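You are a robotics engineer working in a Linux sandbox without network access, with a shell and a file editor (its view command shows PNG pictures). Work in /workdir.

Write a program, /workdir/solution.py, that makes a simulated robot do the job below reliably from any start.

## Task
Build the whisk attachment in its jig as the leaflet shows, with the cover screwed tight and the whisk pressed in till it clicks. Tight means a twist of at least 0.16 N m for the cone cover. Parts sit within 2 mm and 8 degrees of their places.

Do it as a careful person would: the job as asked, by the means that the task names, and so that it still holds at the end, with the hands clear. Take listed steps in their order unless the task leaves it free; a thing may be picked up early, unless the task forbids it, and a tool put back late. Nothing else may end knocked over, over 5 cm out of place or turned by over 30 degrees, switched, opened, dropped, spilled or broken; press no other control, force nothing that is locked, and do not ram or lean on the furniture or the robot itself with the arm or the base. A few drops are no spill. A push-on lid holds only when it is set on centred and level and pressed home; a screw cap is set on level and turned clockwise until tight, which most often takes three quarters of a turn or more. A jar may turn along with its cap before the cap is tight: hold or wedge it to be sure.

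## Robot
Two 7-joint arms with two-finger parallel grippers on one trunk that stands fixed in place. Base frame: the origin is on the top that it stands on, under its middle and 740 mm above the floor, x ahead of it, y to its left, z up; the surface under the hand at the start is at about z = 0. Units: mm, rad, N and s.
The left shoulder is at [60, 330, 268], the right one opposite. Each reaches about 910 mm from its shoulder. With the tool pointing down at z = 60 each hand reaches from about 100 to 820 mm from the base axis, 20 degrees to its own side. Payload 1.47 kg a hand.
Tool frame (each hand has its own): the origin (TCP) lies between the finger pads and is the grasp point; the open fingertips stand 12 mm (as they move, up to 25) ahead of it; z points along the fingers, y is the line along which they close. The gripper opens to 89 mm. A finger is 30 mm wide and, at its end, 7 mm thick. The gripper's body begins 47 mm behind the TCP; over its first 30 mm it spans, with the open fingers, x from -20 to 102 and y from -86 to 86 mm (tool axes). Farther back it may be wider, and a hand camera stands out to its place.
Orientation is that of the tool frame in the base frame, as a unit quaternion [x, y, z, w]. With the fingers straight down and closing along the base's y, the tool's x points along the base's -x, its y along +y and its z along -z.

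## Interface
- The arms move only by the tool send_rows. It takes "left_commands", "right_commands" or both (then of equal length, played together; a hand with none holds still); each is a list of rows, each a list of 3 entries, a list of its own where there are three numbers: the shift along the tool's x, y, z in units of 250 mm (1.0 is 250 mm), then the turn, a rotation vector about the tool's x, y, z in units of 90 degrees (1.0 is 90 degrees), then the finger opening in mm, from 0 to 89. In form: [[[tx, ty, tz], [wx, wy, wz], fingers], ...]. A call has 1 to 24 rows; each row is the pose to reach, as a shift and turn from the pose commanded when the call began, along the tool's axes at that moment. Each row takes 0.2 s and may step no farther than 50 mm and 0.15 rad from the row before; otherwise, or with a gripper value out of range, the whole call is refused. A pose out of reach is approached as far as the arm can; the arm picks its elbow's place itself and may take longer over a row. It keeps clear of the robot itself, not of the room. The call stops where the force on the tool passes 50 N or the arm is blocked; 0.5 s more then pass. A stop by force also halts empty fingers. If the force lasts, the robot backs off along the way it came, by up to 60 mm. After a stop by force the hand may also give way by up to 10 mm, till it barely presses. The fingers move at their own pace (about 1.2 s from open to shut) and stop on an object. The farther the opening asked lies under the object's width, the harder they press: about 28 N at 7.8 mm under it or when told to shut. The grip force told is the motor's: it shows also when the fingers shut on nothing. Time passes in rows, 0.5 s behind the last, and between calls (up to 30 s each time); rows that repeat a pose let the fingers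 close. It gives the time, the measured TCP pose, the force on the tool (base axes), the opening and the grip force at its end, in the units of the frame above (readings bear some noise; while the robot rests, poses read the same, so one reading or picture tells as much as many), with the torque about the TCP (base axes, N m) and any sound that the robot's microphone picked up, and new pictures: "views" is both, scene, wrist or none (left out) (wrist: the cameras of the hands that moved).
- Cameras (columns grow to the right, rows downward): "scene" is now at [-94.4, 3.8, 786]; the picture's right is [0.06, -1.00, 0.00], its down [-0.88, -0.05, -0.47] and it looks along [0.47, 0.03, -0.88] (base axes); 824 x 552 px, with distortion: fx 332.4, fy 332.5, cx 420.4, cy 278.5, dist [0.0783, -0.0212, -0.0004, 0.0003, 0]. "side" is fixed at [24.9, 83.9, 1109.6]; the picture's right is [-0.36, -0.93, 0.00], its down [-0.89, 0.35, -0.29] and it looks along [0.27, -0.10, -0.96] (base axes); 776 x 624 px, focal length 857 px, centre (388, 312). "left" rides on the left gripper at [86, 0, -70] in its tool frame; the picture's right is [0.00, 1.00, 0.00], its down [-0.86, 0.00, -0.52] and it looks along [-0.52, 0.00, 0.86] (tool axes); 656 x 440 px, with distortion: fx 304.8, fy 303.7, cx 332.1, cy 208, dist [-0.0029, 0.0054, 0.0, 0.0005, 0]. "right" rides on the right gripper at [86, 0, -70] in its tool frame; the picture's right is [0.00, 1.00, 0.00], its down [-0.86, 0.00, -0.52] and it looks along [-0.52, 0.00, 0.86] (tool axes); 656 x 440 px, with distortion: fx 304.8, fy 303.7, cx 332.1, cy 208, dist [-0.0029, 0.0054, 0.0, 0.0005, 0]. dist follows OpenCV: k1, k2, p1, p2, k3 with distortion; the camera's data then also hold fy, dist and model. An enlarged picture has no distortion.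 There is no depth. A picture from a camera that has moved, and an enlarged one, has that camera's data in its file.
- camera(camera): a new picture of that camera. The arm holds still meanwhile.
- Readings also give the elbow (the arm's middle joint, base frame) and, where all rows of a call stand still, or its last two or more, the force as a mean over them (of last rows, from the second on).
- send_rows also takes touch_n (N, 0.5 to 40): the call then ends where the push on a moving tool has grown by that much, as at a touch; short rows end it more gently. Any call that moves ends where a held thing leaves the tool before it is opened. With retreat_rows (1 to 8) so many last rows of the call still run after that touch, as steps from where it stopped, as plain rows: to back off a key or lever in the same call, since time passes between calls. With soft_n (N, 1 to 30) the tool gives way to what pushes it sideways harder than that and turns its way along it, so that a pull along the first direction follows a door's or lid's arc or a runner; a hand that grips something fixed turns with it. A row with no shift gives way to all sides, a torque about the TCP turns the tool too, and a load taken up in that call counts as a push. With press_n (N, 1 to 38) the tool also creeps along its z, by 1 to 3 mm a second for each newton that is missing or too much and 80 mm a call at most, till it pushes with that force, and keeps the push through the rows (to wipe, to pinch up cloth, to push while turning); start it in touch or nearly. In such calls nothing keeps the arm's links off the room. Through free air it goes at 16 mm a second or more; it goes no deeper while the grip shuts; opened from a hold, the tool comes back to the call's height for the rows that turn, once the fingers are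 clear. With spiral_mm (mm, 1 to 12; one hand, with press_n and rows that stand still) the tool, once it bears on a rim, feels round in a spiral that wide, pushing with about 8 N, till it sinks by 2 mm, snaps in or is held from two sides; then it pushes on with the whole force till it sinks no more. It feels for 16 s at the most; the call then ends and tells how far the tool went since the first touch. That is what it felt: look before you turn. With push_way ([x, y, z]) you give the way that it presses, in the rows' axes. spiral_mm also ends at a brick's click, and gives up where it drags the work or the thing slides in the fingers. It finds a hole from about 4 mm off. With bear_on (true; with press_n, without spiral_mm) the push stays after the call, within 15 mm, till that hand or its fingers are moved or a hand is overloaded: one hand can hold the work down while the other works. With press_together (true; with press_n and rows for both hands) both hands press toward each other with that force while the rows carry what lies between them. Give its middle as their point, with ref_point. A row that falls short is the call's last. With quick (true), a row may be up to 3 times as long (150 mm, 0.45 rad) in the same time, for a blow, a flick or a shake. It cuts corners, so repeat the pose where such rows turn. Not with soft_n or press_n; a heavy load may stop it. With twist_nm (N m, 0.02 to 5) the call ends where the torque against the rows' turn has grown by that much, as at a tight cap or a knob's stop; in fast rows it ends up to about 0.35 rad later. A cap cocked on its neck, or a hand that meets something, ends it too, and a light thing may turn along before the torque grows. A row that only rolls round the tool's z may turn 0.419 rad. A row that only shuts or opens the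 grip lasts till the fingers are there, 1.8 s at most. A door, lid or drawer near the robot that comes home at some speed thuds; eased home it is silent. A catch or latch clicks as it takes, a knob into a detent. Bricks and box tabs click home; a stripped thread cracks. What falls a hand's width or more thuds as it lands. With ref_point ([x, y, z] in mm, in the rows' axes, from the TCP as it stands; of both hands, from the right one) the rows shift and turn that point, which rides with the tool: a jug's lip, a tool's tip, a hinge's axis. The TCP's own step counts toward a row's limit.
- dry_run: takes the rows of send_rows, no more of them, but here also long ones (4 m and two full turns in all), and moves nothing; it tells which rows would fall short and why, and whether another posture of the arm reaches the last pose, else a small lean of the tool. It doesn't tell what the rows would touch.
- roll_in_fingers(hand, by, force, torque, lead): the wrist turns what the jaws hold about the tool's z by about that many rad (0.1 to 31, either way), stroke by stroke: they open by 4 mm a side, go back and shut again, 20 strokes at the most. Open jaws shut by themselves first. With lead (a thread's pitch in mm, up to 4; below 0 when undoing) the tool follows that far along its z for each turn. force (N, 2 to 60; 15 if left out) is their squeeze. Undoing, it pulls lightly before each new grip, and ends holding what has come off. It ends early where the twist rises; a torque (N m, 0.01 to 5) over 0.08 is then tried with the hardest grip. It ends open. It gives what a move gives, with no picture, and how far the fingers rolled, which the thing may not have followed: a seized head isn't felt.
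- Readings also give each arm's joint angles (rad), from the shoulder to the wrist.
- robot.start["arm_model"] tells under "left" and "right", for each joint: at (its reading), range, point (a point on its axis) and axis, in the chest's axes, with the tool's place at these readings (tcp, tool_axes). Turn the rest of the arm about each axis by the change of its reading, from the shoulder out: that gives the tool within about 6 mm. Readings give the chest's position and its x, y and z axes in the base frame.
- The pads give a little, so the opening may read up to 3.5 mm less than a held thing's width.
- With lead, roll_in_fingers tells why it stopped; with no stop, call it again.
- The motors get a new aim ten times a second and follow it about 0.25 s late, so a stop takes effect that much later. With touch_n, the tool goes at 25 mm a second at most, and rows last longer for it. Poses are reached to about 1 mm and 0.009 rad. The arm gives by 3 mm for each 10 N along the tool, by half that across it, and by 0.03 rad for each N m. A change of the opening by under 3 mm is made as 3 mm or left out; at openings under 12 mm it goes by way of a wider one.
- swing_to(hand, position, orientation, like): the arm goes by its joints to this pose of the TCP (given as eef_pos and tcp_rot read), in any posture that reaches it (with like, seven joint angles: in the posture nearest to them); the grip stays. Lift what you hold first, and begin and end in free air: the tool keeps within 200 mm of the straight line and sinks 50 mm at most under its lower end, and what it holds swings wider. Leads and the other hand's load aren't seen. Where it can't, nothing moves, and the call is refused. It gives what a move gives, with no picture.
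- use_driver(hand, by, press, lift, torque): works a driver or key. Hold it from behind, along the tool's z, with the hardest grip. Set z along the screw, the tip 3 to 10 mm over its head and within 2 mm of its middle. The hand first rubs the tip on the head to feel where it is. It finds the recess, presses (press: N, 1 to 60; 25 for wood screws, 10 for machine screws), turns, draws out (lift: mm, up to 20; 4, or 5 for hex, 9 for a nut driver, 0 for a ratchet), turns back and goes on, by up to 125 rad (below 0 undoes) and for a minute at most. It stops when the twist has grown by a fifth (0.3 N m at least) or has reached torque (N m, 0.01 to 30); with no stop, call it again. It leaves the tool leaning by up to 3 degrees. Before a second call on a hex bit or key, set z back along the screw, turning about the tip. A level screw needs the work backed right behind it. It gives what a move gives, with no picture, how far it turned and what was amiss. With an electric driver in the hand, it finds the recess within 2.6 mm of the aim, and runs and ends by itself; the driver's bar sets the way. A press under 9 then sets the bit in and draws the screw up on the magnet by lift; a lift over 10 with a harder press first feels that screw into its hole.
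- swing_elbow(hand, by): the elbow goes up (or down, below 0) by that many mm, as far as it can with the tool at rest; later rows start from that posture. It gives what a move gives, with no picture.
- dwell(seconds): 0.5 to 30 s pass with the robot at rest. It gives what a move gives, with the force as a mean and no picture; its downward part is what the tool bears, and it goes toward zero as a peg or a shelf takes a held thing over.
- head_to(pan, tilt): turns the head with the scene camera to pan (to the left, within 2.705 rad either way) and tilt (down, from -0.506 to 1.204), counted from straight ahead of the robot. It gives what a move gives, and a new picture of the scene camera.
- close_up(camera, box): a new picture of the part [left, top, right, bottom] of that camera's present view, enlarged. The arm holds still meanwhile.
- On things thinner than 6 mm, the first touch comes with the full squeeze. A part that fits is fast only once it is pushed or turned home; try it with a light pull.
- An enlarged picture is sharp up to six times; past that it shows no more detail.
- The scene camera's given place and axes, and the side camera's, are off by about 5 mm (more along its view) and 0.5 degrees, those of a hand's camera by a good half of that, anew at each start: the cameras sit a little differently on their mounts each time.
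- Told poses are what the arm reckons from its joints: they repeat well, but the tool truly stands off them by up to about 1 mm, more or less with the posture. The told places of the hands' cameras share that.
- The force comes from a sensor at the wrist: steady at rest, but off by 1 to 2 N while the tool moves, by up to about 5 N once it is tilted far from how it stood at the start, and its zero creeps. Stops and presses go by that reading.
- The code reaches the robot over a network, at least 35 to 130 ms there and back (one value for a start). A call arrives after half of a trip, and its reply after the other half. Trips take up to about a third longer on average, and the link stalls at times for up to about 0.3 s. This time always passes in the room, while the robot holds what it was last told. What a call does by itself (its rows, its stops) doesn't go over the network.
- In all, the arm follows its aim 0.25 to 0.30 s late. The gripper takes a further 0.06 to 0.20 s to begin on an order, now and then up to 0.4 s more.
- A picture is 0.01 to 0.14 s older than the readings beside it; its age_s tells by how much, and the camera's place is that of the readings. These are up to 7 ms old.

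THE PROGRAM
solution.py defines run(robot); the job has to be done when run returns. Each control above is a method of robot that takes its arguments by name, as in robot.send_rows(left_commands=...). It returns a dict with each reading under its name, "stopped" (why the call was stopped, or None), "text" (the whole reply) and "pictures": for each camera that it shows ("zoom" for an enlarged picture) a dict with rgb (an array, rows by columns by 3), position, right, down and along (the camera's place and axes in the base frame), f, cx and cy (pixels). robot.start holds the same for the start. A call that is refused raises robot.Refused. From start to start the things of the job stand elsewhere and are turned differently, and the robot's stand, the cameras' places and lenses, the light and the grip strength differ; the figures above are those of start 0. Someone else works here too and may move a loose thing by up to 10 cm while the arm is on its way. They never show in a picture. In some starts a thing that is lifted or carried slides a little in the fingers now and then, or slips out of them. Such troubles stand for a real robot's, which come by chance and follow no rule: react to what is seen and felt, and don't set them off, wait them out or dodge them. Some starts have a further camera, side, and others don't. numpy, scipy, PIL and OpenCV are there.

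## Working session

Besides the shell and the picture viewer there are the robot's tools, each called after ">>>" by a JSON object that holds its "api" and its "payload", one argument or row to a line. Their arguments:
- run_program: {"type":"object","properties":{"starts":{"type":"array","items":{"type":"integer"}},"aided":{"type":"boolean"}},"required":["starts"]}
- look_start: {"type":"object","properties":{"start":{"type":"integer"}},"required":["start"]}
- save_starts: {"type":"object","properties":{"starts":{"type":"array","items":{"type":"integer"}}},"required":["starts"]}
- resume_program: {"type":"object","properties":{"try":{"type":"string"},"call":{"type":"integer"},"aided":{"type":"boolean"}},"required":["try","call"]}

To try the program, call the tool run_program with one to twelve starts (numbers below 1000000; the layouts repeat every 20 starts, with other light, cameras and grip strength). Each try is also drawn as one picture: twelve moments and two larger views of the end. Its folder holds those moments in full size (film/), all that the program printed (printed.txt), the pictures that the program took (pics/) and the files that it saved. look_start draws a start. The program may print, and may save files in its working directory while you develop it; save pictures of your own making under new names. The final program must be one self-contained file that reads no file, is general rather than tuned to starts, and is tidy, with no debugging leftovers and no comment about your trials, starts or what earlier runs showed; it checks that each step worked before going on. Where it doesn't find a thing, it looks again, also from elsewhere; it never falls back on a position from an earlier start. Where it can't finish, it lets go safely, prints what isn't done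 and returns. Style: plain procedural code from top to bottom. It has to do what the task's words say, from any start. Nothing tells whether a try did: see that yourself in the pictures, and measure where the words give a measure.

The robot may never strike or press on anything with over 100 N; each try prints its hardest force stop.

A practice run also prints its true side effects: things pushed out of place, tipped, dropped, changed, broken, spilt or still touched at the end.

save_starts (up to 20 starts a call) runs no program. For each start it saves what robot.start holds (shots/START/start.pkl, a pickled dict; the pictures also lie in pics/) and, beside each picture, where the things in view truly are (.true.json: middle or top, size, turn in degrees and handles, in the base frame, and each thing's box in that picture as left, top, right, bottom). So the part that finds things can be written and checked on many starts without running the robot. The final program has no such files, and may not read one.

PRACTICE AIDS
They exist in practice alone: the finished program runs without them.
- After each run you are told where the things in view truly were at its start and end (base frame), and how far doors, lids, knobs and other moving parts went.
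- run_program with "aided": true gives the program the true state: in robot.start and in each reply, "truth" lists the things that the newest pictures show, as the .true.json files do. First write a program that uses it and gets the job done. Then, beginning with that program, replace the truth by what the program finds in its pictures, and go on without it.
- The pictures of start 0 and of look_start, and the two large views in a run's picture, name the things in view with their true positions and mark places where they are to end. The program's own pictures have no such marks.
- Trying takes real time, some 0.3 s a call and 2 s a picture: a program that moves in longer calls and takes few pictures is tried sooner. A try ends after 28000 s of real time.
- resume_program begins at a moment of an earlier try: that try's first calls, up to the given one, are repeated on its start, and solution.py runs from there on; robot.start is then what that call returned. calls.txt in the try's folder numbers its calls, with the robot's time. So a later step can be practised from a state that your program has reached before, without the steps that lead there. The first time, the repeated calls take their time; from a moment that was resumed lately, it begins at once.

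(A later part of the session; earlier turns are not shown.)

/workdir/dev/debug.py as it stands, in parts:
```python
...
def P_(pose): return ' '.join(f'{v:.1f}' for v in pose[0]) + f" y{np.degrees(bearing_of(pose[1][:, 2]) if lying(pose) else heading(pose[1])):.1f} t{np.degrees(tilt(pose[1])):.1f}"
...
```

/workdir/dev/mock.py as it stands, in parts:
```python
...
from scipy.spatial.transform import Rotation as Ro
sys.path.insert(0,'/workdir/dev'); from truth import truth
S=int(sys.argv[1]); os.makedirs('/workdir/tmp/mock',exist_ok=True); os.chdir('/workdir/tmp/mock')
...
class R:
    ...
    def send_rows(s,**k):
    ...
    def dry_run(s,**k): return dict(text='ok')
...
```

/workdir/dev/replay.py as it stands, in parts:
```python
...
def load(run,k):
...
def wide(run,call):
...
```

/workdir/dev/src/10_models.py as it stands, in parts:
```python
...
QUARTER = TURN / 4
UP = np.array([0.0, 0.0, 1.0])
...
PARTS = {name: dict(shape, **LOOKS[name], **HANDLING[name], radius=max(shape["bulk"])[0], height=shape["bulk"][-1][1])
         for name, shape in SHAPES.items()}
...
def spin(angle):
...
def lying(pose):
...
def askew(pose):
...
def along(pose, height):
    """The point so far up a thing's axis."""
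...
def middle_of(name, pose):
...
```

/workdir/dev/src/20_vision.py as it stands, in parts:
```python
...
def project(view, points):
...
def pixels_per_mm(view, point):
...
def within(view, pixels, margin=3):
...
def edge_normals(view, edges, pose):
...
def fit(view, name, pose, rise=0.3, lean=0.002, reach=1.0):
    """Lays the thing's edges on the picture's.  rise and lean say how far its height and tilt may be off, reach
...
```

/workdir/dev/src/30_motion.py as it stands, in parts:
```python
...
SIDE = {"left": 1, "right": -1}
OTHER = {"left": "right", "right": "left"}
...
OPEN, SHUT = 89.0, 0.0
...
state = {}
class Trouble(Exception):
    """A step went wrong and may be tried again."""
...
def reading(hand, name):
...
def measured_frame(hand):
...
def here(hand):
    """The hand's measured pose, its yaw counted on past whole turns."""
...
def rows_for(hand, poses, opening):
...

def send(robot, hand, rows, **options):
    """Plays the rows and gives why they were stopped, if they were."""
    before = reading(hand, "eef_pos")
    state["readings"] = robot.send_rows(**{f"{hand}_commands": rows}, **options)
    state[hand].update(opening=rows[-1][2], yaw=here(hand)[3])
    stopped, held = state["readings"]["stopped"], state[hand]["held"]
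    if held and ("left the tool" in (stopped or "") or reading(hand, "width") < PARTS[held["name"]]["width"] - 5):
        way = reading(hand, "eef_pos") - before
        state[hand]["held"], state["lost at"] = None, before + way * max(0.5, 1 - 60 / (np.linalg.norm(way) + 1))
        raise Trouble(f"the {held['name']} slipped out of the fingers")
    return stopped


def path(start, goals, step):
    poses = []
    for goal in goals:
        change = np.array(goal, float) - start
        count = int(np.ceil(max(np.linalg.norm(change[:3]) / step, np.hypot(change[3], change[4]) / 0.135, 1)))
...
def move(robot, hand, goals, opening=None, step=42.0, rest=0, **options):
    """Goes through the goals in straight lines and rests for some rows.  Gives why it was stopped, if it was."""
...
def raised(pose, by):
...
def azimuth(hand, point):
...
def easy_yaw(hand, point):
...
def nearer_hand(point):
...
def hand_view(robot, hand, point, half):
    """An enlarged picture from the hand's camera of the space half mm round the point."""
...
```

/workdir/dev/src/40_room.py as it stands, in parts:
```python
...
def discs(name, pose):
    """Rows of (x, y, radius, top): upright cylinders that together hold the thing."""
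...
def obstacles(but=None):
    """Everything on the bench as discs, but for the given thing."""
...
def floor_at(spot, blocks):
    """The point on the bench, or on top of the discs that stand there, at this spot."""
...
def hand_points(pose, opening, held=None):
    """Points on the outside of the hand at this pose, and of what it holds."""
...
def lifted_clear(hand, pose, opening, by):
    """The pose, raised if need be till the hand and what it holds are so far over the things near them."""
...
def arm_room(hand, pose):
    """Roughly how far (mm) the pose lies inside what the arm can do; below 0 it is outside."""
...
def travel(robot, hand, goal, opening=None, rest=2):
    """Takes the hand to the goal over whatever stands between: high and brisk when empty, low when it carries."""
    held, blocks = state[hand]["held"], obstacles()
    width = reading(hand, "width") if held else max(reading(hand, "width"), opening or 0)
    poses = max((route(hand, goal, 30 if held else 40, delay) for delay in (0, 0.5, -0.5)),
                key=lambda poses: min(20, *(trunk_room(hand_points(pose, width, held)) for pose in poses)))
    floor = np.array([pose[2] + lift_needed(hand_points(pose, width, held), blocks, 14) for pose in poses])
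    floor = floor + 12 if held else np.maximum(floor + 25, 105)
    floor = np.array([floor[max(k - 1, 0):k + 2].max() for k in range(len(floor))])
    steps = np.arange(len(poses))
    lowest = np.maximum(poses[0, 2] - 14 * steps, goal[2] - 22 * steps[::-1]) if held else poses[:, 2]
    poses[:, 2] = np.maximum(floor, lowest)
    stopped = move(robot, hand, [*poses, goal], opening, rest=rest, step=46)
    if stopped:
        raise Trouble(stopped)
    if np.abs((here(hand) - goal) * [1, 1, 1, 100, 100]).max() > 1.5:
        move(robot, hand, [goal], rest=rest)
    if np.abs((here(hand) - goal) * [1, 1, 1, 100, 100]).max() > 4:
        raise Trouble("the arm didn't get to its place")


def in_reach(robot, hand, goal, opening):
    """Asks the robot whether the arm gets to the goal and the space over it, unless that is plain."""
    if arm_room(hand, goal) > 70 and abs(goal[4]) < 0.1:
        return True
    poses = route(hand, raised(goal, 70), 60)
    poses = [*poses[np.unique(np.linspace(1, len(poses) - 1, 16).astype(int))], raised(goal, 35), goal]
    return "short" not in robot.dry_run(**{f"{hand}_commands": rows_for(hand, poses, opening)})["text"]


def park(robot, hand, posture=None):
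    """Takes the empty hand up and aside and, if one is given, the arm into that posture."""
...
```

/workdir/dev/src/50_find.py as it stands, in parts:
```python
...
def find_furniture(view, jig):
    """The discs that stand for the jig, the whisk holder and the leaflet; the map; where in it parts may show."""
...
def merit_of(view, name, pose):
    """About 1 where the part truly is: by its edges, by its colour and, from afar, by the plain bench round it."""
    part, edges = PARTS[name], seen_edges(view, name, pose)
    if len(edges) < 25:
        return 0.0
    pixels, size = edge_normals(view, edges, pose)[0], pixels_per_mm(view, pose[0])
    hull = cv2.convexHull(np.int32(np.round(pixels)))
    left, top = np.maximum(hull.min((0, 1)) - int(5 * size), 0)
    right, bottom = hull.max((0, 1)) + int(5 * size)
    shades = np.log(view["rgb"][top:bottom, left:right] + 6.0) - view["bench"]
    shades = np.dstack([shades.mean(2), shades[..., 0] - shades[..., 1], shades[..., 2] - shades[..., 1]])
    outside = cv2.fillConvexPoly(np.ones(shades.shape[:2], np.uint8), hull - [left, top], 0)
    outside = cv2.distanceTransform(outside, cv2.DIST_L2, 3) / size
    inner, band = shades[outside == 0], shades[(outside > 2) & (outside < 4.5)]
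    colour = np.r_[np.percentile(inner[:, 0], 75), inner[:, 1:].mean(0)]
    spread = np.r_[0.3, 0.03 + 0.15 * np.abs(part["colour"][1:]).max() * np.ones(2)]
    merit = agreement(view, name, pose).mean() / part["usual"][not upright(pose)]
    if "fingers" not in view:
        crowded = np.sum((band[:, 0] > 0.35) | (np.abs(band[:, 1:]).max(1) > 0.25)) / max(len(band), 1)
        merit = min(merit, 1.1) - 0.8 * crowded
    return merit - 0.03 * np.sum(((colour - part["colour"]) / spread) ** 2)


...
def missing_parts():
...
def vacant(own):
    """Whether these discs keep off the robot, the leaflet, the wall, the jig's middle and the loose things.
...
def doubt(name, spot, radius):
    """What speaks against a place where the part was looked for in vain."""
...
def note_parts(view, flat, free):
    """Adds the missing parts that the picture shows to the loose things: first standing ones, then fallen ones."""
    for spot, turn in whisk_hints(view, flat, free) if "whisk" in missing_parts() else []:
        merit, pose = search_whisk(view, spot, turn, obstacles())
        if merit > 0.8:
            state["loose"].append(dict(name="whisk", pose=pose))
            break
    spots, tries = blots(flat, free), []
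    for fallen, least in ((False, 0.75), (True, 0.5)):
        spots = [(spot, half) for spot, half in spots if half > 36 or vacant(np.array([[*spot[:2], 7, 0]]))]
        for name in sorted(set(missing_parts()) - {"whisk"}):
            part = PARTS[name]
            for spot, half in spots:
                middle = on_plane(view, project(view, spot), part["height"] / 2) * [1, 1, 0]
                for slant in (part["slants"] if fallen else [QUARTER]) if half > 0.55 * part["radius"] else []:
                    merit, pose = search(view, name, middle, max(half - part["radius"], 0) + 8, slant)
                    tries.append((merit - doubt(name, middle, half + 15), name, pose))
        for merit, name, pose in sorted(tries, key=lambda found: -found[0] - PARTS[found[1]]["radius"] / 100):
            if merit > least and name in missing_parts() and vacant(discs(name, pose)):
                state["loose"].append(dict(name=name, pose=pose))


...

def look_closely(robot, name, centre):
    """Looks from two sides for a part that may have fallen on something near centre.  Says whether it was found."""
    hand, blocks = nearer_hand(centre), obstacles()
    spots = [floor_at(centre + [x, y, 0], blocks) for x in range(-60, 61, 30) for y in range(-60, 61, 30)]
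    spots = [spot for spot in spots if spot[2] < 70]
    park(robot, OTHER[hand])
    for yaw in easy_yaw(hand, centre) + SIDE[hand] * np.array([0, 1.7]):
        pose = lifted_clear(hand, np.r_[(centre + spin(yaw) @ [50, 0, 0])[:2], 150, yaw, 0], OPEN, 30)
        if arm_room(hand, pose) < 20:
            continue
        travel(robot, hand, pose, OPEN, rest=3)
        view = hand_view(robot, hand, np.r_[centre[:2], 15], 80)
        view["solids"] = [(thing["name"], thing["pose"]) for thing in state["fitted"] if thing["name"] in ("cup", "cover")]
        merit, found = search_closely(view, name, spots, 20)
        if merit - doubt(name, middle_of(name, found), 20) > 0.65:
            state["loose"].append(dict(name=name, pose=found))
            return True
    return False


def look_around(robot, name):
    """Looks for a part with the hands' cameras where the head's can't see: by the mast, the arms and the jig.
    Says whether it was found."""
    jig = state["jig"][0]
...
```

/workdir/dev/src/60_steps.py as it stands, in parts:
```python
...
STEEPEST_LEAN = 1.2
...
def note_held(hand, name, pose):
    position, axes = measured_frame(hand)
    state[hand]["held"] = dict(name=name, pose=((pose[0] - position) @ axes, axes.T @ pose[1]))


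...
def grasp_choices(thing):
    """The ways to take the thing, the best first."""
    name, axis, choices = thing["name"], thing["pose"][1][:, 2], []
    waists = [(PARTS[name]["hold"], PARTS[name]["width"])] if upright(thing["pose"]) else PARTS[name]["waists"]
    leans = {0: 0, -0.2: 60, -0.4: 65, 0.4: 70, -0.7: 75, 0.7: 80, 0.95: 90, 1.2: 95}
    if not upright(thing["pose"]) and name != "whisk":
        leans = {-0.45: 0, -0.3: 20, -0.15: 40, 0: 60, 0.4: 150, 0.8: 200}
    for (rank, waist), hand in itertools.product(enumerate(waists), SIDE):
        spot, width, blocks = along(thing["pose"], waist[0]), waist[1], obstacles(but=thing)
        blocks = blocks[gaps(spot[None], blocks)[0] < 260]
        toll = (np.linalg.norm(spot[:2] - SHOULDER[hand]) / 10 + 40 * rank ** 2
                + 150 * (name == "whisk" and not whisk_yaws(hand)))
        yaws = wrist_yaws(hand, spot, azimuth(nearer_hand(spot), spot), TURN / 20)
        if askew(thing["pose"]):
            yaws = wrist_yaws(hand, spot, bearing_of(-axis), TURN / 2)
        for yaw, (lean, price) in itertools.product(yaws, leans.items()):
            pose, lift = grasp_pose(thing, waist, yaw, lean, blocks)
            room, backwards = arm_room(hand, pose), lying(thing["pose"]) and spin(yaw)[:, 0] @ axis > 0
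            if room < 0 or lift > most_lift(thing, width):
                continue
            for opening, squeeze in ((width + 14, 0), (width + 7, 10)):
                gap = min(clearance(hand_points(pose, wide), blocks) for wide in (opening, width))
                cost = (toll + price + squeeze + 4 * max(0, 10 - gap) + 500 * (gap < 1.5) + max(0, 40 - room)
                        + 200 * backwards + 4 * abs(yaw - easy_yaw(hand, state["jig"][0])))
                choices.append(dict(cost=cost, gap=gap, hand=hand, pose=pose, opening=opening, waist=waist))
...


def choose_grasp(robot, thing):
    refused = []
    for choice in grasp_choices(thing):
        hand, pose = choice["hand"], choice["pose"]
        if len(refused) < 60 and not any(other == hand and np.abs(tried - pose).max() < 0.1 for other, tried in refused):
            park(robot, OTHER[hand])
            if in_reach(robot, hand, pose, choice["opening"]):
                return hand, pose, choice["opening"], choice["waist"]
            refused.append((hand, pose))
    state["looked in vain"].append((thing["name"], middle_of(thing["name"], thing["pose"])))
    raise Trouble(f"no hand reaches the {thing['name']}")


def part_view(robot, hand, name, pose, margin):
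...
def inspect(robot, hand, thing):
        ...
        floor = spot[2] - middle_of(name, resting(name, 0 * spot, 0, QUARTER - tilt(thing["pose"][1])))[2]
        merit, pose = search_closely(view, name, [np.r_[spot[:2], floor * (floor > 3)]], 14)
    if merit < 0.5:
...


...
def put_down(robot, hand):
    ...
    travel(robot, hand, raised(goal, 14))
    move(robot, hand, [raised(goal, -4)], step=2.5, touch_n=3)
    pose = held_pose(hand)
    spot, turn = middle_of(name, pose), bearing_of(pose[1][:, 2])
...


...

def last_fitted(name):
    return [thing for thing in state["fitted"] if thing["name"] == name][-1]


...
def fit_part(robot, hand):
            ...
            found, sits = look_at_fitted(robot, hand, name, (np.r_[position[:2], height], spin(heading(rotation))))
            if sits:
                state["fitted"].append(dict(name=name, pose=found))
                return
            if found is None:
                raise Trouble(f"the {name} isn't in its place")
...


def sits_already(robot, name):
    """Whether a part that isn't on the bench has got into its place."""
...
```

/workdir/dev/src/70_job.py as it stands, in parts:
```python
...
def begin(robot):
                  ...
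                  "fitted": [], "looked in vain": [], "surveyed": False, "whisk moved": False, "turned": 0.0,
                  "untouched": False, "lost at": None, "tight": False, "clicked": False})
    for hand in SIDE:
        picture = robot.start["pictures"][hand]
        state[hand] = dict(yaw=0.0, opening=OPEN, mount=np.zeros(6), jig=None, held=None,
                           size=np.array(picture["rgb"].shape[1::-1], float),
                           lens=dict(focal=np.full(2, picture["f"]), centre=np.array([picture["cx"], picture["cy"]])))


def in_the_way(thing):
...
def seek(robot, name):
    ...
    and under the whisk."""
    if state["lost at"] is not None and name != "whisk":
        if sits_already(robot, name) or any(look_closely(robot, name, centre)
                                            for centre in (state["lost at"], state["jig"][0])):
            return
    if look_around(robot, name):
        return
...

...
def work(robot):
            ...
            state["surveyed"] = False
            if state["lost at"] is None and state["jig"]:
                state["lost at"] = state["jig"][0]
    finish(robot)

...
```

>>> {"api": "resume_program", "payload": {
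  "try": "032_start127",
  "call": 62
}}

```text
start 127: the program ran to its end; ended at 133 s after 76 calls; force stops 0; side effects: none; picture: runs/033_start127/film.png
truly, at the start (base frame, mm): gearbox cup middle [144.0, 9.0, 12.0], turned -132.0 degrees; wide bush middle [345.0, 181.0, 4.0], turned 10.0 degrees; sun pinion middle [81.0, -252.0, 15.0], turned -54.0 degrees; planet carrier middle [352.0, 411.0, 11.0], turned 175.0 degrees; planet gear middle [223.0, -229.0, 5.0], turned 69.0 degrees; planet gear middle [264.0, -214.0, 5.0], turned -78.0 degrees; planet gear middle [416.0, -77.0, 5.0], turned -66.0 degrees; ring gear middle [407.0, 124.0, 9.0], turned -4.0 degrees; output spindle middle [214.0, 114.0, 20.0], turned 85.0 degrees; spacer middle [233.0, -161.0, 4.0], turned -36.0 degrees; spindle bearing middle [181.0, -277.0, 4.0], turned -35.0 degrees; cone cover middle [297.0, 278.0, 26.0], turned 100.0 degrees; splash seal middle [235.0, -25.0, 4.0], turned -90.0 degrees; balloon whisk middle [343.0, -308.0, 15.0], turned 20.0 degrees; leaflet middle [574.0, 20.0, 133.0], turned -90.0 degrees; whisk holder middle [400.0, -200.0, 8.0], turned -90.0 degrees
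truly, at the end (base frame, mm): gearbox cup middle [330.0, 0.0, 20.0], turned -90.0 degrees; wide bush middle [331.0, 0.0, 28.0], turned 10.0 degrees; sun pinion middle [81.0, -252.0, 15.0], turned -54.0 degrees; planet carrier middle [352.0, 411.0, 11.0], turned 175.0 degrees; planet gear middle [223.0, -229.0, 5.0], turned 69.0 degrees; planet gear middle [264.0, -214.0, 5.0], turned -78.0 degrees; planet gear middle [416.0, -77.0, 5.0], turned -66.0 degrees; ring gear middle [407.0, 124.0, 9.0], turned -4.0 degrees; output spindle middle [214.0, 114.0, 20.0], turned 85.0 degrees; spacer middle [233.0, -161.0, 4.0], turned -36.0 degrees; spindle bearing middle [181.0, -277.0, 4.0], turned -35.0 degrees; cone cover middle [297.0, 278.0, 26.0], turned 100.0 degrees; splash seal middle [235.0, -25.0, 4.0], turned -90.0 degrees; balloon whisk middle [343.0, -308.0, 15.0], turned 20.0 degrees; whisk holder middle [400.0, -200.0, 8.0], turned -90.0 degrees
```

```bash
cd /workdir && grep -v " send \| swin " runs/033_start127/log.txt | sed 's/^\[[0-9]*\] //; s/the tool turned by//' | cut -c1-250
```

```text
left 1.4 -45 [100.59, -240.72, 37.09, 0.52, 1.4] lift 0 room -1.66 18 left : row 16, 17, 18 (row 16: MEET the robot's body; short by 6.0 mm and 0.017 rad; NP)
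left 1.4 -30 [97.0, -236.04, 37.09, 0.78, 1.4] lift 0 room 4.61 18 left : row 17, 18 (row 17: MEET the robot's body; short by 34.0 mm and 0.0 rad; NP; it does with  [-0.07, -0.07, 0.524] rad about the base axes)
left 1.4 -15 [92.33, -232.44, 37.09, 1.05, 1.4] lift 0 room 11.35 18 left : row 17, 18 (row 17: MEET the robot's body; short by 10.0 mm and 0.0 rad; NP; it does with  [-0.017, -0.035, 0.262] rad about the base axes)
left 1.4 0 [86.88, -230.17, 37.09, 1.31, 1.4] lift 0 room 16.65 18 every row is in reach
left 1.4 15 [81.03, -229.4, 37.09, 1.57, 1.4] lift 0 room 2.0 18 left : row 17, 18 (row 17: MEET the robot's body; short by 23.0 mm and 0.0 rad; another posture of the arm reaches the last pose)
left 1.4 30 [75.18, -230.16, 37.09, 1.83, 1.4] lift 0 room -61.56 18 left : row 16, 17, 18 (row 16: MEET the robot's body; short by 41.0 mm and 0.157 rad; NP; it does with  [0.175, 0.07, -0.175] rad about the base axes)
left 1.2 -45 [97.26, -242.64, 41.24, 0.52, 1.2] lift 0 room -6.34 18 left : row 16, 17, 18 (row 16: MEET the other arm; short by 20.0 mm and 0.052 rad; NP)
left 1.2 -30 [94.28, -238.75, 41.24, 0.78, 1.2] lift 0 room -0.72 18 left : row 16, 17, 18 (row 16: MEET the other arm; short by 14.0 mm and 0.035 rad; NP)
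left 1.2 -15 [90.4, -235.77, 41.24, 1.05, 1.2] lift 0 room 5.9 18 left : row 16, 17, 18 (row 16: MEET the other arm; short by 4.0 mm and 0.017 rad; NP; it does with  [-0.087, -0.157, 0.489] rad about the base axes)
left 1.2 0 [85.88, -233.89, 41.24, 1.31, 1.2] lift 0 room 11.39 18 left : row 17, 18 (row 17: MEET the robot's body; short by 10.0 mm and 0.0 rad; NP; it does with  [-0.017, -0.087, 0.244] rad about the base axes)
left 1.2 15 [81.02, -233.24, 41.24, 1.57, 1.2] lift 0 room -10.41 18 left : row 18 (row 18: MEET the robot's body; short by 12.0 mm and 0.0 rad; another posture of the arm reaches the last pose)
left 1.2 30 [76.17, -233.88, 41.24, 1.83, 1.2] lift 0 room -54.64 18 left : row 16, 17, 18 (row 16: MEET the robot's body; short by 24.0 mm and 0.087 rad; NP; it does with  [-0.017, 0.087, -0.244] rad about the base axes)
left 0.95 -45 [92.2, -245.55, 45.22, 0.52, 0.95] lift 0 room -11.55 17 left : row 15, 16, 17 (row 15: MEET the other arm; short by 72.0 mm and 0.157 rad; NP)
left 0.95 -30 [90.15, -242.88, 45.22, 0.78, 0.95] lift 0 room -6.83 18 left : row 16, 17, 18 (row 16: MEET the other arm; short by 73.0 mm and 0.157 rad; NP)
left 0.95 -15 [87.47, -240.82, 45.22, 1.05, 0.95] lift 0 room -0.37 18 left : row 16, 17, 18 (row 16: MEET the other arm; short by 78.0 mm and 0.192 rad; NP)
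left 0.95 0 [84.36, -239.52, 45.22, 1.31, 0.95] lift 0 room 5.37 18 left : row 16, 17, 18 (row 16: MEET the other arm; short by 82.0 mm and 0.209 rad; NP)
left 0.95 15 [81.02, -239.08, 45.22, 1.57, 0.95] lift 0 room -1.35 18 left : row 16, 17, 18 (row 16: MEET the other arm; short by 85.0 mm and 0.244 rad; NP)
left 0.95 30 [77.67, -239.52, 45.22, 1.83, 0.95] lift 0 room -22.74 18 left : row 15, 16, 17, 18 (row 15: MEET the robot's body; short by 6.0 mm and 0.017 rad; NP)
left 0.7 -45 [86.44, -248.87, 47.63, 0.52, 0.7] lift 0 room -36.71 18 left : row 15, 16, 17, 18 (row 15: MEET the other arm; short by 36.0 mm and 0.07 rad; NP)
left 0.7 -30 [85.44, -247.57, 47.63, 0.78, 0.7] lift 0 room -34.17 18 left : row 15, 16, 17, 18 (row 15: MEET the other arm; short by 36.0 mm and 0.07 rad; NP)
left 0.7 -15 [84.15, -246.57, 47.63, 1.05, 0.7] lift 0 room -26.3 18 left : row 16, 17, 18 (row 16: MEET the other arm; short by 116.0 mm and 0.244 rad; NP)
left 0.7 0 [82.63, -245.94, 47.63, 1.31, 0.7] lift 0 room -23.68 18 left : row 16, 17, 18 (row 16: MEET the other arm; short by 111.0 mm and 0.262 rad; NP)
left 0.7 15 [81.01, -245.72, 47.63, 1.57, 0.7] lift 0 room -26.3 18 left : row 16, 17, 18 (row 16: MEET the other arm; short by 101.0 mm and 0.262 rad; NP)
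left 0.7 30 [79.38, -245.93, 47.63, 1.83, 0.7] lift 0 room -34.17 18 left : row 16, 17, 18 (row 16: MEET the other arm; short by 91.0 mm and 0.279 rad; NP)
left -0.7 -45 [88.43, -247.72, 45.7, 3.66, -0.7] lift 0 room -13.96 18 left : row 16, 17, 18 (row 16: MEET the other arm; short by 45.0 mm and 0.14 rad; NP)
left -0.7 -30 [87.07, -245.95, 45.7, 3.93, -0.7] lift 0 room -9.75 18 left : row 16, 17, 18 (row 16: MEET the other arm; short by 42.0 mm and 0.157 rad; NP)
left -0.7 -15 [85.3, -244.58, 45.7, 4.19, -0.7] lift 0 room -3.39 18 left : row 16, 17, 18 (row 16: MEET the other arm; short by 38.0 mm and 0.157 rad; NP)
left -0.7 0 [83.23, -243.72, 45.7, 4.45, -0.7] lift 0 room 2.49 18 left : row 16, 17, 18 (row 16: MEET the robot's body; short by 48.0 mm and 0.192 rad; NP)
left -0.7 15 [81.01, -243.43, 45.7, -1.57, -0.7] lift 0 room -3.39 16 left : row 13, 14, 15, 16 (row 13: joint 1 at its end (1 is at the shoulder); short by 14.0 mm and 0.035 rad; NP)
left -0.7 30 [78.79, -243.72, 45.7, -1.31, -0.7] lift 0 room -9.75 17 left : row 15, 16, 17 (row 15: MEET the other arm; short by 69.0 mm and 0.14 rad; NP)
left -0.55 -45 [85.02, -249.69, 46.69, 3.66, -0.55] lift 0 room -15.77 18 left : row 16, 17, 18 (row 16: MEET the other arm; short by 75.0 mm and 0.209 rad; NP)
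left -0.55 -30 [84.28, -248.73, 46.69, 3.93, -0.55] lift 0 room -12.0 18 left : row 16, 17, 18 (row 16: MEET the other arm; short by 73.0 mm and 0.227 rad; NP)
left -0.55 -15 [83.32, -247.99, 46.69, 4.19, -0.55] lift 0 room -5.71 18 left : row 16, 17, 18 (row 16: MEET the other arm; short by 71.0 mm and 0.244 rad; NP)
left -0.55 0 [82.21, -247.52, 46.69, 4.45, -0.55] lift 0 room 0.28 18 left : row 16, 17, 18 (row 16: MEET the other arm; short by 70.0 mm and 0.297 rad; NP)
left -0.55 15 [81.01, -247.36, 46.69, -1.57, -0.55] lift 0 room -5.71 17 left : row 14, 15, 16, 17 (row 14: joint 1 at its end (1 is at the shoulder); short by 45.0 mm and 0.105 rad; NP)
left -0.55 30 [79.81, -247.52, 46.69, -1.31, -0.55] lift 0 room -12.0 18 left : row 15, 16, 17, 18 (row 15: MEET the other arm; short by 10.0 mm and 0.017 rad; NP)
right 1.4 -45 [100.59, -240.72, 37.09, 0.52, 1.4] lift 0 room -1.66 18 right : row 16, 17, 18 (row 16: MEET the robot's body; short by 11.0 mm and 0.087 rad; NP; it does with  [-0.07, -0.035, 0.524] rad about the base axes)
right 1.4 -30 [97.0, -236.04, 37.09, 0.78, 1.4] lift 0 room 4.61 18 right : row 17, 18 (row 17: MEET the robot's body; short by 15.0 mm and 0.0 rad; NP; it does with  [-0.035, -0.035, 0.262] rad about the base axes)
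right 1.4 -15 [92.33, -232.44, 37.09, 1.05, 1.4] lift 0 room 11.35 18 every row is in reach
right 1.4 0 [86.88, -230.17, 37.09, 1.31, 1.4] lift 0 room 16.65 18 every row is in reach
right 1.4 15 [81.03, -229.4, 37.09, -4.71, 1.4] lift 0 room 2.0 18 right : row 17 (row 17: MEET the robot's body; short by 22.0 mm and 0.0 rad; another posture of the arm reaches the last pose)
right 1.4 30 [75.18, -230.16, 37.09, -4.45, 1.4] lift 0 room -61.56 18 right : row 16, 17, 18 (row 16: MEET the robot's body; short by 27.0 mm and 0.436 rad; NP; it does with  [0.175, 0.07, -0.175] rad about the base axes)
right 1.2 -45 [97.26, -242.64, 41.24, 0.52, 1.2] lift 0 room -6.34 17 right : row 15, 16, 17 (row 15: MEET the robot's body; short by 20.0 mm and 0.14 rad; NP; it does with  [-0.157, -0.087, 0.489] rad about the base axes)
right 1.2 -30 [94.28, -238.75, 41.24, 0.78, 1.2] lift 0 room -0.72 18 right : row 17, 18 (row 17: MEET the robot's body; short by 25.0 mm and 0.0 rad; NP; it does with  [-0.07, -0.07, 0.244] rad about the base axes)
right 1.2 -15 [90.4, -235.77, 41.24, 1.05, 1.2] lift 0 room 5.9 18 every row is in reach
right 1.2 0 [85.88, -233.89, 41.24, 1.31, 1.2] lift 0 room 11.39 18 every row is in reach
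right 1.2 15 [81.02, -233.24, 41.24, -4.71, 1.2] lift 0 room -10.41 18 every row is in reach
right 1.2 30 [76.17, -233.88, 41.24, -4.45, 1.2] lift 0 room -54.64 18 right : row 16, 17, 18 (row 16: MEET the robot's body; short by 21.0 mm and 0.209 rad; NP; it does with  [-0.017, 0.087, -0.244] rad about the base axes)
right 0.95 -45 [92.2, -245.55, 45.22, 0.52, 0.95] lift 0 room -11.55 15 right : row 13, 14, 15 (row 13: MEET the robot's body; short by 26.0 mm and 0.14 rad; NP)
right 0.95 -30 [90.15, -242.88, 45.22, 0.78, 0.95] lift 0 room -6.83 16 right : row 14, 15, 16 (row 14: MEET the robot's body; short by 5.0 mm and 0.035 rad; NP; it does with  [-0.209, -0.209, 0.419] rad about the base axes)
right 0.95 -15 [87.47, -240.82, 45.22, 1.05, 0.95] lift 0 room -0.37 16 right : row 15, 16 (row 15: MEET the robot's body; short by 10.0 mm and 0.0 rad; NP; it does with  [-0.07, -0.14, 0.209] rad about the base axes)
right 0.95 0 [84.36, -239.52, 45.22, 1.31, 0.95] lift 0 room 5.37 17 every row is in reach
right 0.95 15 [81.02, -239.08, 45.22, -4.71, 0.95] lift 0 room -1.35 18 every row is in reach
right 0.95 30 [77.67, -239.52, 45.22, -4.45, 0.95] lift 0 room -22.74 18 right : row 16, 17, 18 (row 16: MEET the robot's body; short by 8.0 mm and 0.052 rad; NP; it does with  [-0.419, 0.105, -0.297] rad about the base axes)
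right 0.7 -45 [86.44, -248.87, 47.63, 0.52, 0.7] lift 0 room -36.71 13 right : row 11, 12, 13 (row 11: MEET the robot's body; short by 38.0 mm and 0.157 rad; NP)
right 0.7 -30 [85.44, -247.57, 47.63, 0.78, 0.7] lift 0 room -34.17 14 right : row 12, 13, 14 (row 12: MEET the robot's body; short by 22.0 mm and 0.105 rad; NP)
right 0.7 -15 [84.15, -246.57, 47.63, 1.05, 0.7] lift 0 room -26.3 14 right : row 12, 13, 14 (row 12: MEET the robot's body; short by 36.0 mm and 0.175 rad; NP; it does with  [-0.209, -0.349, 0.332] rad about the base axes)
right 0.7 0 [82.63, -245.94, 47.63, 1.31, 0.7] lift 0 room -23.68 15 right : row 12, 13, 14, 15 (row 12: MEET the robot's body; short by 6.0 mm and 0.035 rad; NP; it does with  [-0.209, -0.087, 0.122] rad about the base axes)
right 0.7 15 [81.01, -245.72, 47.63, -4.71, 0.7] lift 0 room -26.3 18 right : row 16, 17, 18 (row 16: MEET the robot's body; short by 8.0 mm and 0.035 rad; NP; it does with  [-0.192, 0.14, -0.122] rad about the base axes)
right 0.7 30 [79.38, -245.93, 47.63, -4.45, 0.7] lift 0 room -34.17 18 right : row 16, 17, 18 (row 16: MEET the robot's body; short by 13.0 mm and 0.052 rad; NP)
right -0.7 -45 [88.43, -247.72, 45.7, -2.62, -0.7] lift 0 room -13.96 18 right : row 16, 17, 18 (row 16: MEET the robot's body; short by 26.0 mm and 0.105 rad; NP)
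right -0.7 -30 [87.07, -245.95, 45.7, -2.36, -0.7] lift 0 room -9.75 18 right : row 16, 17, 18 (row 16: MEET the robot's body; short by 10.0 mm and 0.052 rad; NP)
right -0.7 -15 [85.3, -244.58, 45.7, -2.1, -0.7] lift 0 room -3.39 18 right : row 17, 18 (row 17: MEET the robot's body; short by 18.0 mm and 0.0 rad; NP; it does with  [-0.105, -0.175, 0.175] rad about the base axes)
right -0.7 0 [83.23, -243.72, 45.7, -1.83, -0.7] lift 0 room 2.49 18 every row is in reach
right -0.7 15 [81.01, -243.43, 45.7, -1.57, -0.7] lift 0 room -3.39 18 right : row 17, 18 (row 17: MEET the robot's body; short by 16.0 mm and 0.0 rad; NP; it does with  [0.0, 0.192, -0.175] rad about the base axes)
right -0.7 30 [78.79, -243.72, 45.7, -1.31, -0.7] lift 0 room -9.75 18 right : row 16, 17, 18 (row 16: MEET the robot's body; short by 10.0 mm and 0.052 rad; NP; it does with  [-0.105, 0.384, -0.332] rad about the base axes)
right -0.55 -45 [85.02, -249.69, 46.69, -2.62, -0.55] lift 0 room -15.77 18 right : row 16, 17, 18 (row 16: MEET the robot's body; short by 29.0 mm and 0.105 rad; NP)
right -0.55 -30 [84.28, -248.73, 46.69, -2.36, -0.55] lift 0 room -12.0 18 right : row 16, 17, 18 (row 16: MEET the robot's body; short by 14.0 mm and 0.052 rad; NP)
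right -0.55 -15 [83.32, -247.99, 46.69, -2.1, -0.55] lift 0 room -5.71 18 right : row 17, 18 (row 17: MEET the robot's body; short by 23.0 mm and 0.0 rad; NP; it does with  [-0.227, -0.384, 0.279] rad about the base axes)
right -0.55 0 [82.21, -247.52, 46.69, -1.83, -0.55] lift 0 room 0.28 18 every row is in reach
right -0.55 15 [81.01, -247.36, 46.69, -1.57, -0.55] lift 0 room -5.71 18 right : row 16, 17, 18 (row 16: MEET the robot's body; short by 7.0 mm and 0.035 rad; NP; it does with  [0.0, 0.227, -0.14] rad about the base axes)
right -0.55 30 [79.81, -247.52, 46.69, -1.31, -0.55] lift 0 room -12.0 18 right : row 16, 17, 18 (row 16: MEET the robot's body; short by 20.0 mm and 0.105 rad; NP)
```

```bash
cd /workdir && grep -E "^\[(120|150)\]" runs/032_start127/log.txt | grep -E "srch|fit" | sort -k11 -n -r | awk '{print $NF, $0}' | sort -n -r | head -8; python -c "
import pickle
s=pickle.load(open('shots/7/start.pkl','rb'))
print([j['range'] for j in s['arm_model']['right']['joints']] if 'joints' in s['arm_model']['right'] else s['arm_model']['right'])"; python dev/mont.py 032_start127 $(grep -E "^\[(120|150)\]" runs/032_start127/log.txt | grep -E "srch" | awk '{print $NF, $3}' | sort -n -r | head -6 | awk '{print $2}')
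```

```text
1.08 [120]   srch 65 sun pinion 295.0 8.8 7.7 y165.6 t90.0 s 1.08
0.95 [150]   srch 176 sun pinion 295.1 9.6 7.7 y163.9 t90.0 s 0.95
0.79 [120]   fit 137 sun pinion 295.0 8.8 8.1 y165.6 t90.2 s 0.79
0.79 [120]   fit 136 sun pinion 295.0 8.8 8.0 y165.7 t90.2 s 0.79
0.76 [150]   fit 248 sun pinion 295.1 9.6 7.4 y163.8 t90.5 s 0.76
0.76 [150]   fit 247 sun pinion 295.1 9.5 7.7 y163.9 t90.4 s 0.76
0.5 [150]   fit 244 sun pinion 366.0 -53.3 9.9 y109.7 t19.7 s 0.5
0.5 [150]   fit 243 sun pinion 366.0 -53.2 9.7 y109.6 t19.4 s 0.5
{'at': [1.15122, -0.35465, -0.64717, 2.10818, -0.21764, 1.32628, -2.55324], 'range': [[-3.05433, 3.05433], [-2.02458, 2.05949], [-3.05433, 3.05433], [-0.05236, 3.15905], [-3.05433, 3.05433], [-1.65806, 3.10669], [-3.05433, 3.05433]], 'point': [[60.0, -330.0, 0.0], [60.0, -330.0, 0.0], [18.6, -422.9, 274.8], [63.5, -399.9, 289.3], [364.5, -219.3, 279.9], [364.5, -219.3, 279.9], [427.7, -177.1, 182.9]], 'axis': [[0.0, 0.0, 1.0], [-0.9133, 0.4073, 0.0], [-0.1414, -0.3171, 0.9378], [-0.4983, 0.8413, 0.2094], [0.8072, 0.5383, -0.2421], [-0.5549, 0.8319, -0.0001], [0.0001, -0.0001, -1.0]], 'slides': [False, False, False, False, False, False, False], 'tcp': [427.7, -177.2, 33.1], 'tool_axes': [[-1.0, 0.0001, -0.0001], [0.0001, 1.0, -0.0001], [0.0001, -0.0001, -1.0]]}
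```

View /workdir/tmp/m.jpg

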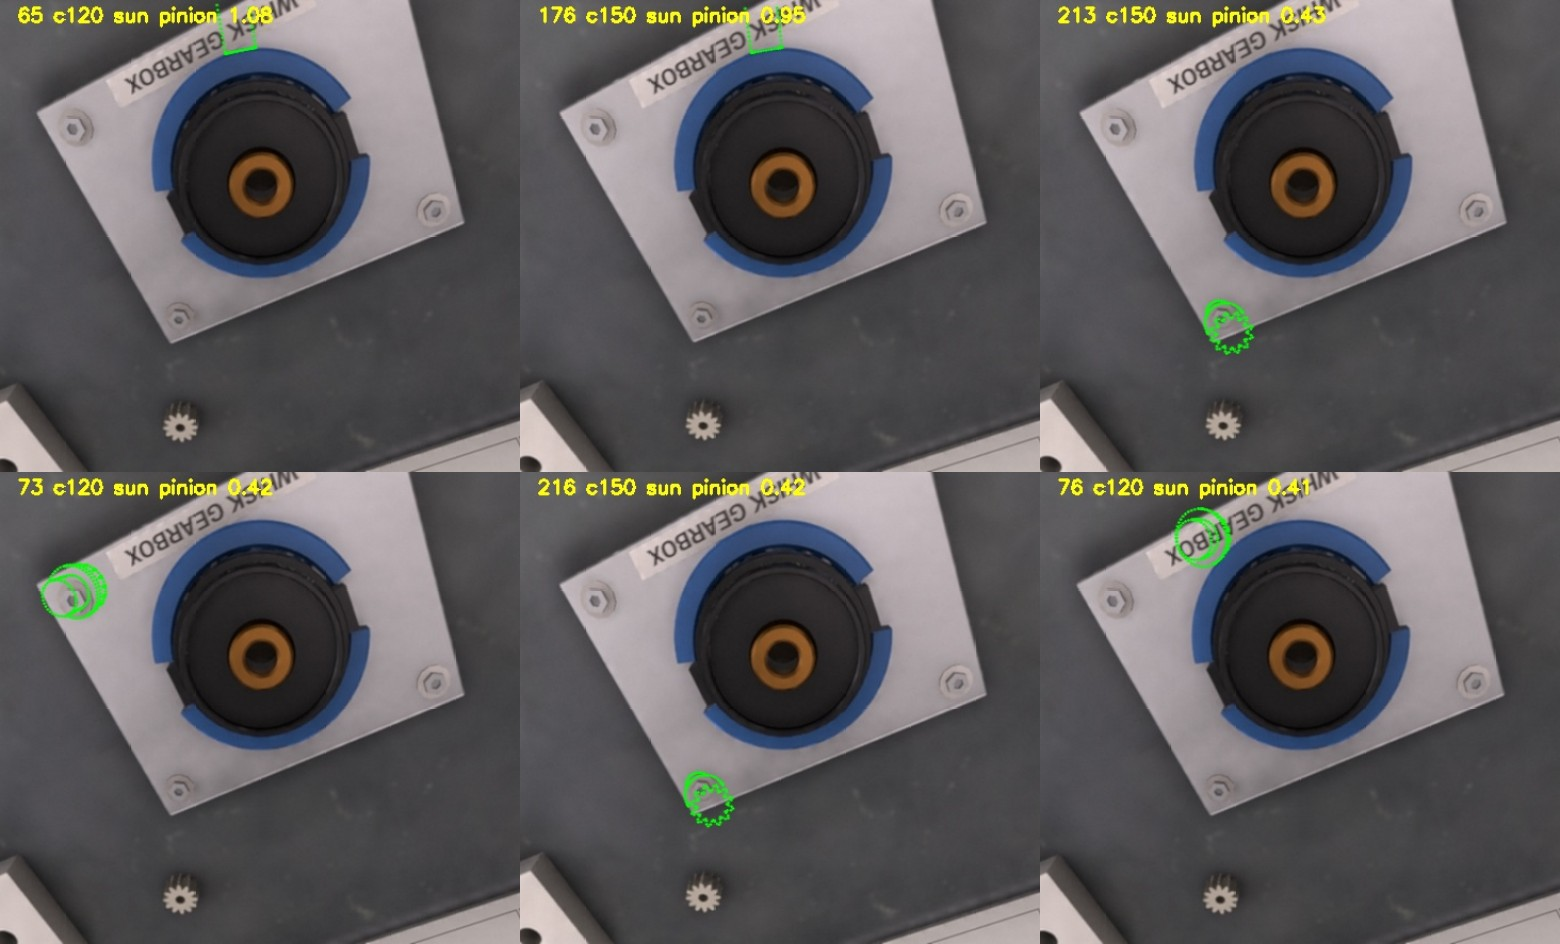

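```bash
cd /workdir && export OMP_NUM_THREADS=1 && rm -rf dev/src_bak3 && cp -r dev/src dev/src_bak3 && cat > tmp/e.py <<'E'
import sys; sys.path.insert(0,'/workdir/dev'); from ed import *
fn('30_motion.py','send','''
def send(robot, hand, rows, **options):
    """Plays the rows and gives why they were stopped, if they were.  Watches over what the hand holds."""
    before = reading(hand, "eef_pos")
    state["readings"] = robot.send_rows(**{f"{hand}_commands": rows}, **options)
    state[hand].update(opening=rows[-1][2], yaw=here(hand)[3])
    stopped, held, width = state["readings"]["stopped"], state[hand]["held"], reading(hand, "width")
    if held and ("left the tool" in (stopped or "") or width < 1.5):
        way = reading(hand, "eef_pos") - before
        state["last had"][held["name"]] = before + way * max(0.5, 1 - 60 / (np.linalg.norm(way) + 1))
        state[hand]["held"] = None
        raise Trouble(f"the {held['name']} slipped out of the fingers")
    if held and width < held["width"] - 4:
        held.update(width=width, pose=(held["pose"][0] - 15 * UP @ measured_frame(hand)[1], held["pose"][1]))
        raise Trouble(f"the {held['name']} slid in the fingers")
    return stopped
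''')
ed('40_room.py','''    if np.abs((here(hand) - goal) * [1, 1, 1, 100, 100]).max() > 4:
''','''    if np.abs((here(hand) - goal) * [1, 1, 1, 100, 100]).max() > 4:
        state[hand]["out of reach"].append(goal)
''','''    if arm_room(hand, goal) > 70 and abs(goal[4]) < 0.1:
        return True
''','''    if any(np.abs((goal - pose) * [1, 1, 0, 50, 50]).max() < 4 for pose in state[hand]["out of reach"]):
        return False
    if arm_room(hand, goal) > 70 and abs(goal[4]) < 0.1:
        return True
''','''    return "short" not in robot.dry_run(**{f"{hand}_commands": rows_for(hand, poses, opening)})["text"]
''','''    short = "short" in robot.dry_run(**{f"{hand}_commands": rows_for(hand, poses, opening)})["text"]
    state[hand]["out of reach"] += [goal] * short
    return not short
''')
fn('60_steps.py','choose_grasp','''
def choose_grasp(robot, thing):
    refusals = sum(len(state[hand]["out of reach"]) for hand in SIDE)
    for choice in grasp_choices(thing):
        hand, pose = choice["hand"], choice["pose"]
        if sum(len(state[hand]["out of reach"]) for hand in SIDE) > refusals + 40:
            break
        park(robot, OTHER[hand])
        if in_reach(robot, hand, pose, choice["opening"]):
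            return hand, pose, choice["opening"], choice["waist"]
    state["looked in vain"].append((thing["name"], middle_of(thing["name"], thing["pose"])))
    raise Trouble(f"no hand reaches the {thing['name']}")
''')
ed('60_steps.py','''dict(name=name, pose=((pose[0] - position) @ axes, axes.T @ pose[1]))
''','''dict(name=name, pose=((pose[0] - position) @ axes, axes.T @ pose[1]),
                               width=reading(hand, "width"))
    state["last had"][name] = position
''','''        for yaw, (lean, price) in itertools.product(yaws, leans.items()):
''','''        ways = list(itertools.product(yaws, leans.items()))
        if not askew(thing["pose"]):
            ways += [(azimuth(hand, spot), (lean, 95)) for lean in (0.95, STEEPEST_LEAN)]
        for yaw, (lean, price) in ways:
''','''+ 500 * (gap < 1.5) + max(0, 40 - room)
                        + 200 * backwards + 4 * abs(yaw - easy_yaw(hand, state["jig"][0])))''','''+ 500 * (gap < 1.5) + 200 * backwards
                        + max(0, 40 - room) + 8 * max(0, 10 - room) + 4 * abs(yaw - easy_yaw(hand, state["jig"][0])))''',
'''    move(robot, hand, [raised(goal, -4)], step=2.5, touch_n=3)
''','''    fingertips = hand_points(goal, reading(hand, "width"))[:, 2].min()
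    move(robot, hand, [raised(goal, -3 - fingertips)], step=2.5, touch_n=3)
''','''            if sits:
                state["fitted"].append(dict(name=name, pose=found))
                return
''','''            if sits:
                note_fitted(name, found)
                return
''','''    if sits:
        state["fitted"].append(dict(name=name, pose=found))
    return sits
''','''    if sits:
        note_fitted(name, found)
    return sits
''','''def last_fitted(name):''','''def note_fitted(name, pose):
    state["fitted"].append(dict(name=name, pose=pose))
    state["last had"].pop(name, None)


def last_fitted(name):''')
ed('70_job.py','''"lost at": None,''','''"last had": {},''','''jig=None, held=None,
''','''jig=None, held=None,
''','''picture["cy"]])))
''','''picture["cy"]])))
        state[hand]["out of reach"] = []
''','''    if state["lost at"] is not None and name != "whisk":
        if sits_already(robot, name) or any(look_closely(robot, name, centre)
                                            for centre in (state["lost at"], state["jig"][0])):
            return
''','''    if name in state["last had"] and name != "whisk":
        if sits_already(robot, name) or any(look_closely(robot, name, centre)
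                                            for centre in (state["jig"][0], state["last had"][name])):
            return
''','''            if state["lost at"] is None and state["jig"]:
                state["lost at"] = state["jig"][0]
''','')
ed('50_find.py','''    if len(edges) < 25:
        return 0.0
    pixels, size = edge_normals(view, edges, pose)[0], pixels_per_mm(view, pose[0])
''','''    size = pixels_per_mm(view, pose[0])
    if len(edges) < 25 or not within(view, project(view, middle_of(name, pose)), 0.7 * part["radius"] * size):
        return -1.0
    pixels = edge_normals(view, edges, pose)[0]
''','''vacant(discs(name, pose)):''','''vacant(discs(name, pose) * [1, 1, 0.4 if lying(pose) else 1, 1]):''')
fn('50_find.py','search_closely','''
def another_gear(view, name, pose):
    """Whether a small gear at this pose would show just where a known one does, which looks the same from above."""
    others = state["fitted"] + [thing for thing in state["loose"] if thing["name"] != name]
    top = along(pose, PARTS[name]["height"])
    return PARTS[name]["folds"] == 12 and any(
        np.linalg.norm(project(view, along(thing["pose"], PARTS[thing["name"]]["height"])) - project(view, top))
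        < 7 * pixels_per_mm(view, top) for thing in others if PARTS[thing["name"]]["folds"] == 12)


def search_closely(view, name, spots, radius):
    """(merit, pose) of the part near one of the spots in a hand's picture, be it standing, propped up or fallen."""
    view["bench"] = np.log(np.median(view["rgb"][:len(view["rgb"]) * 2 // 3:4, ::4], (0, 1)) + 6)
    tries = []
    for slants in ([QUARTER], [QUARTER - 0.33] + PARTS[name]["slants"]):
        tries += [search(view, name, spot, radius, slant) for spot in spots for slant in slants]
        tries = [(-1.0 if another_gear(view, name, pose) else merit, pose) for merit, pose in tries]
        if max(tries, key=first)[0] > 0.9 and all(spot[2] == 0 for spot in spots):
            return max(tries, key=first)
    for merit, pose in sorted(tries, key=first)[-3:]:
        for reach in (2.5, 1.5) if merit > 0 else ():
            pose, _ = fit(view, name, pose, rise=4, lean=0.1, reach=reach)
        if not another_gear(view, name, pose):
            tries.append((merit_of(view, name, pose) - 0.03, pose))
    return max(tries, key=first)
''')
fn('50_find.py','look_closely','''
def look_closely(robot, name, centre):
    """Looks from two sides for a part that may have fallen on something near centre.  Says whether it was found."""
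    hand, blocks, tries = nearer_hand(centre), obstacles(), [(0.0, None)]
    park(robot, OTHER[hand])
    for yaw in easy_yaw(hand, centre) + SIDE[hand] * np.array([0, 1.7]):
        pose = lifted_clear(hand, np.r_[(centre + spin(yaw) @ [50, 0, 0])[:2], 150, yaw, 0], OPEN, 30)
        if arm_room(hand, pose) < 20 or max(tries, key=first)[0] > 0.9:
            continue
        travel(robot, hand, pose, OPEN, rest=3)
        for quarter in itertools.product((-37, 37), (-37, 37), [0]):
            middle = np.r_[centre[:2], 15] + quarter
            view = hand_view(robot, hand, middle, 50 + PARTS[name]["radius"])
            view["solids"] = [(thing["name"], thing["pose"]) for thing in state["fitted"]
                              if thing["name"] in ("cup", "cover")]
            spots = [floor_at(middle + shift, blocks) for shift in itertools.product((-25, 0, 25), (-25, 0, 25), [0])]
            merit, found = search_closely(view, name, [spot * [1, 1, spot[2] < 70] for spot in spots], 17)
            tries.append((merit - doubt(name, middle_of(name, found), 20), found))
    merit, found = max(tries, key=first)
    if merit > 0.6:
        state["loose"].append(dict(name=name, pose=found))
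    return merit > 0.6
''')
E
python tmp/e.py && cat > tmp/t.py <<'E'
import sys; sys.path.insert(0,'/workdir/dev'); from replay import *
v=wide('032_start122',217); state.update(v['state']); state['loose']=[]
_s=search
def search(view,name,spot,r,sl):
    m,p=_s(view,name,spot,r,sl)
    if name=='carrier' and m>0.2: print(round(m,2),P_(p))
    return m,p
state['furniture'],flat,free=find_furniture(v,state['jig']); note_parts(v,flat,free); print(missing_parts())
E
python tmp/t.py
```

```text
['carrier']
```

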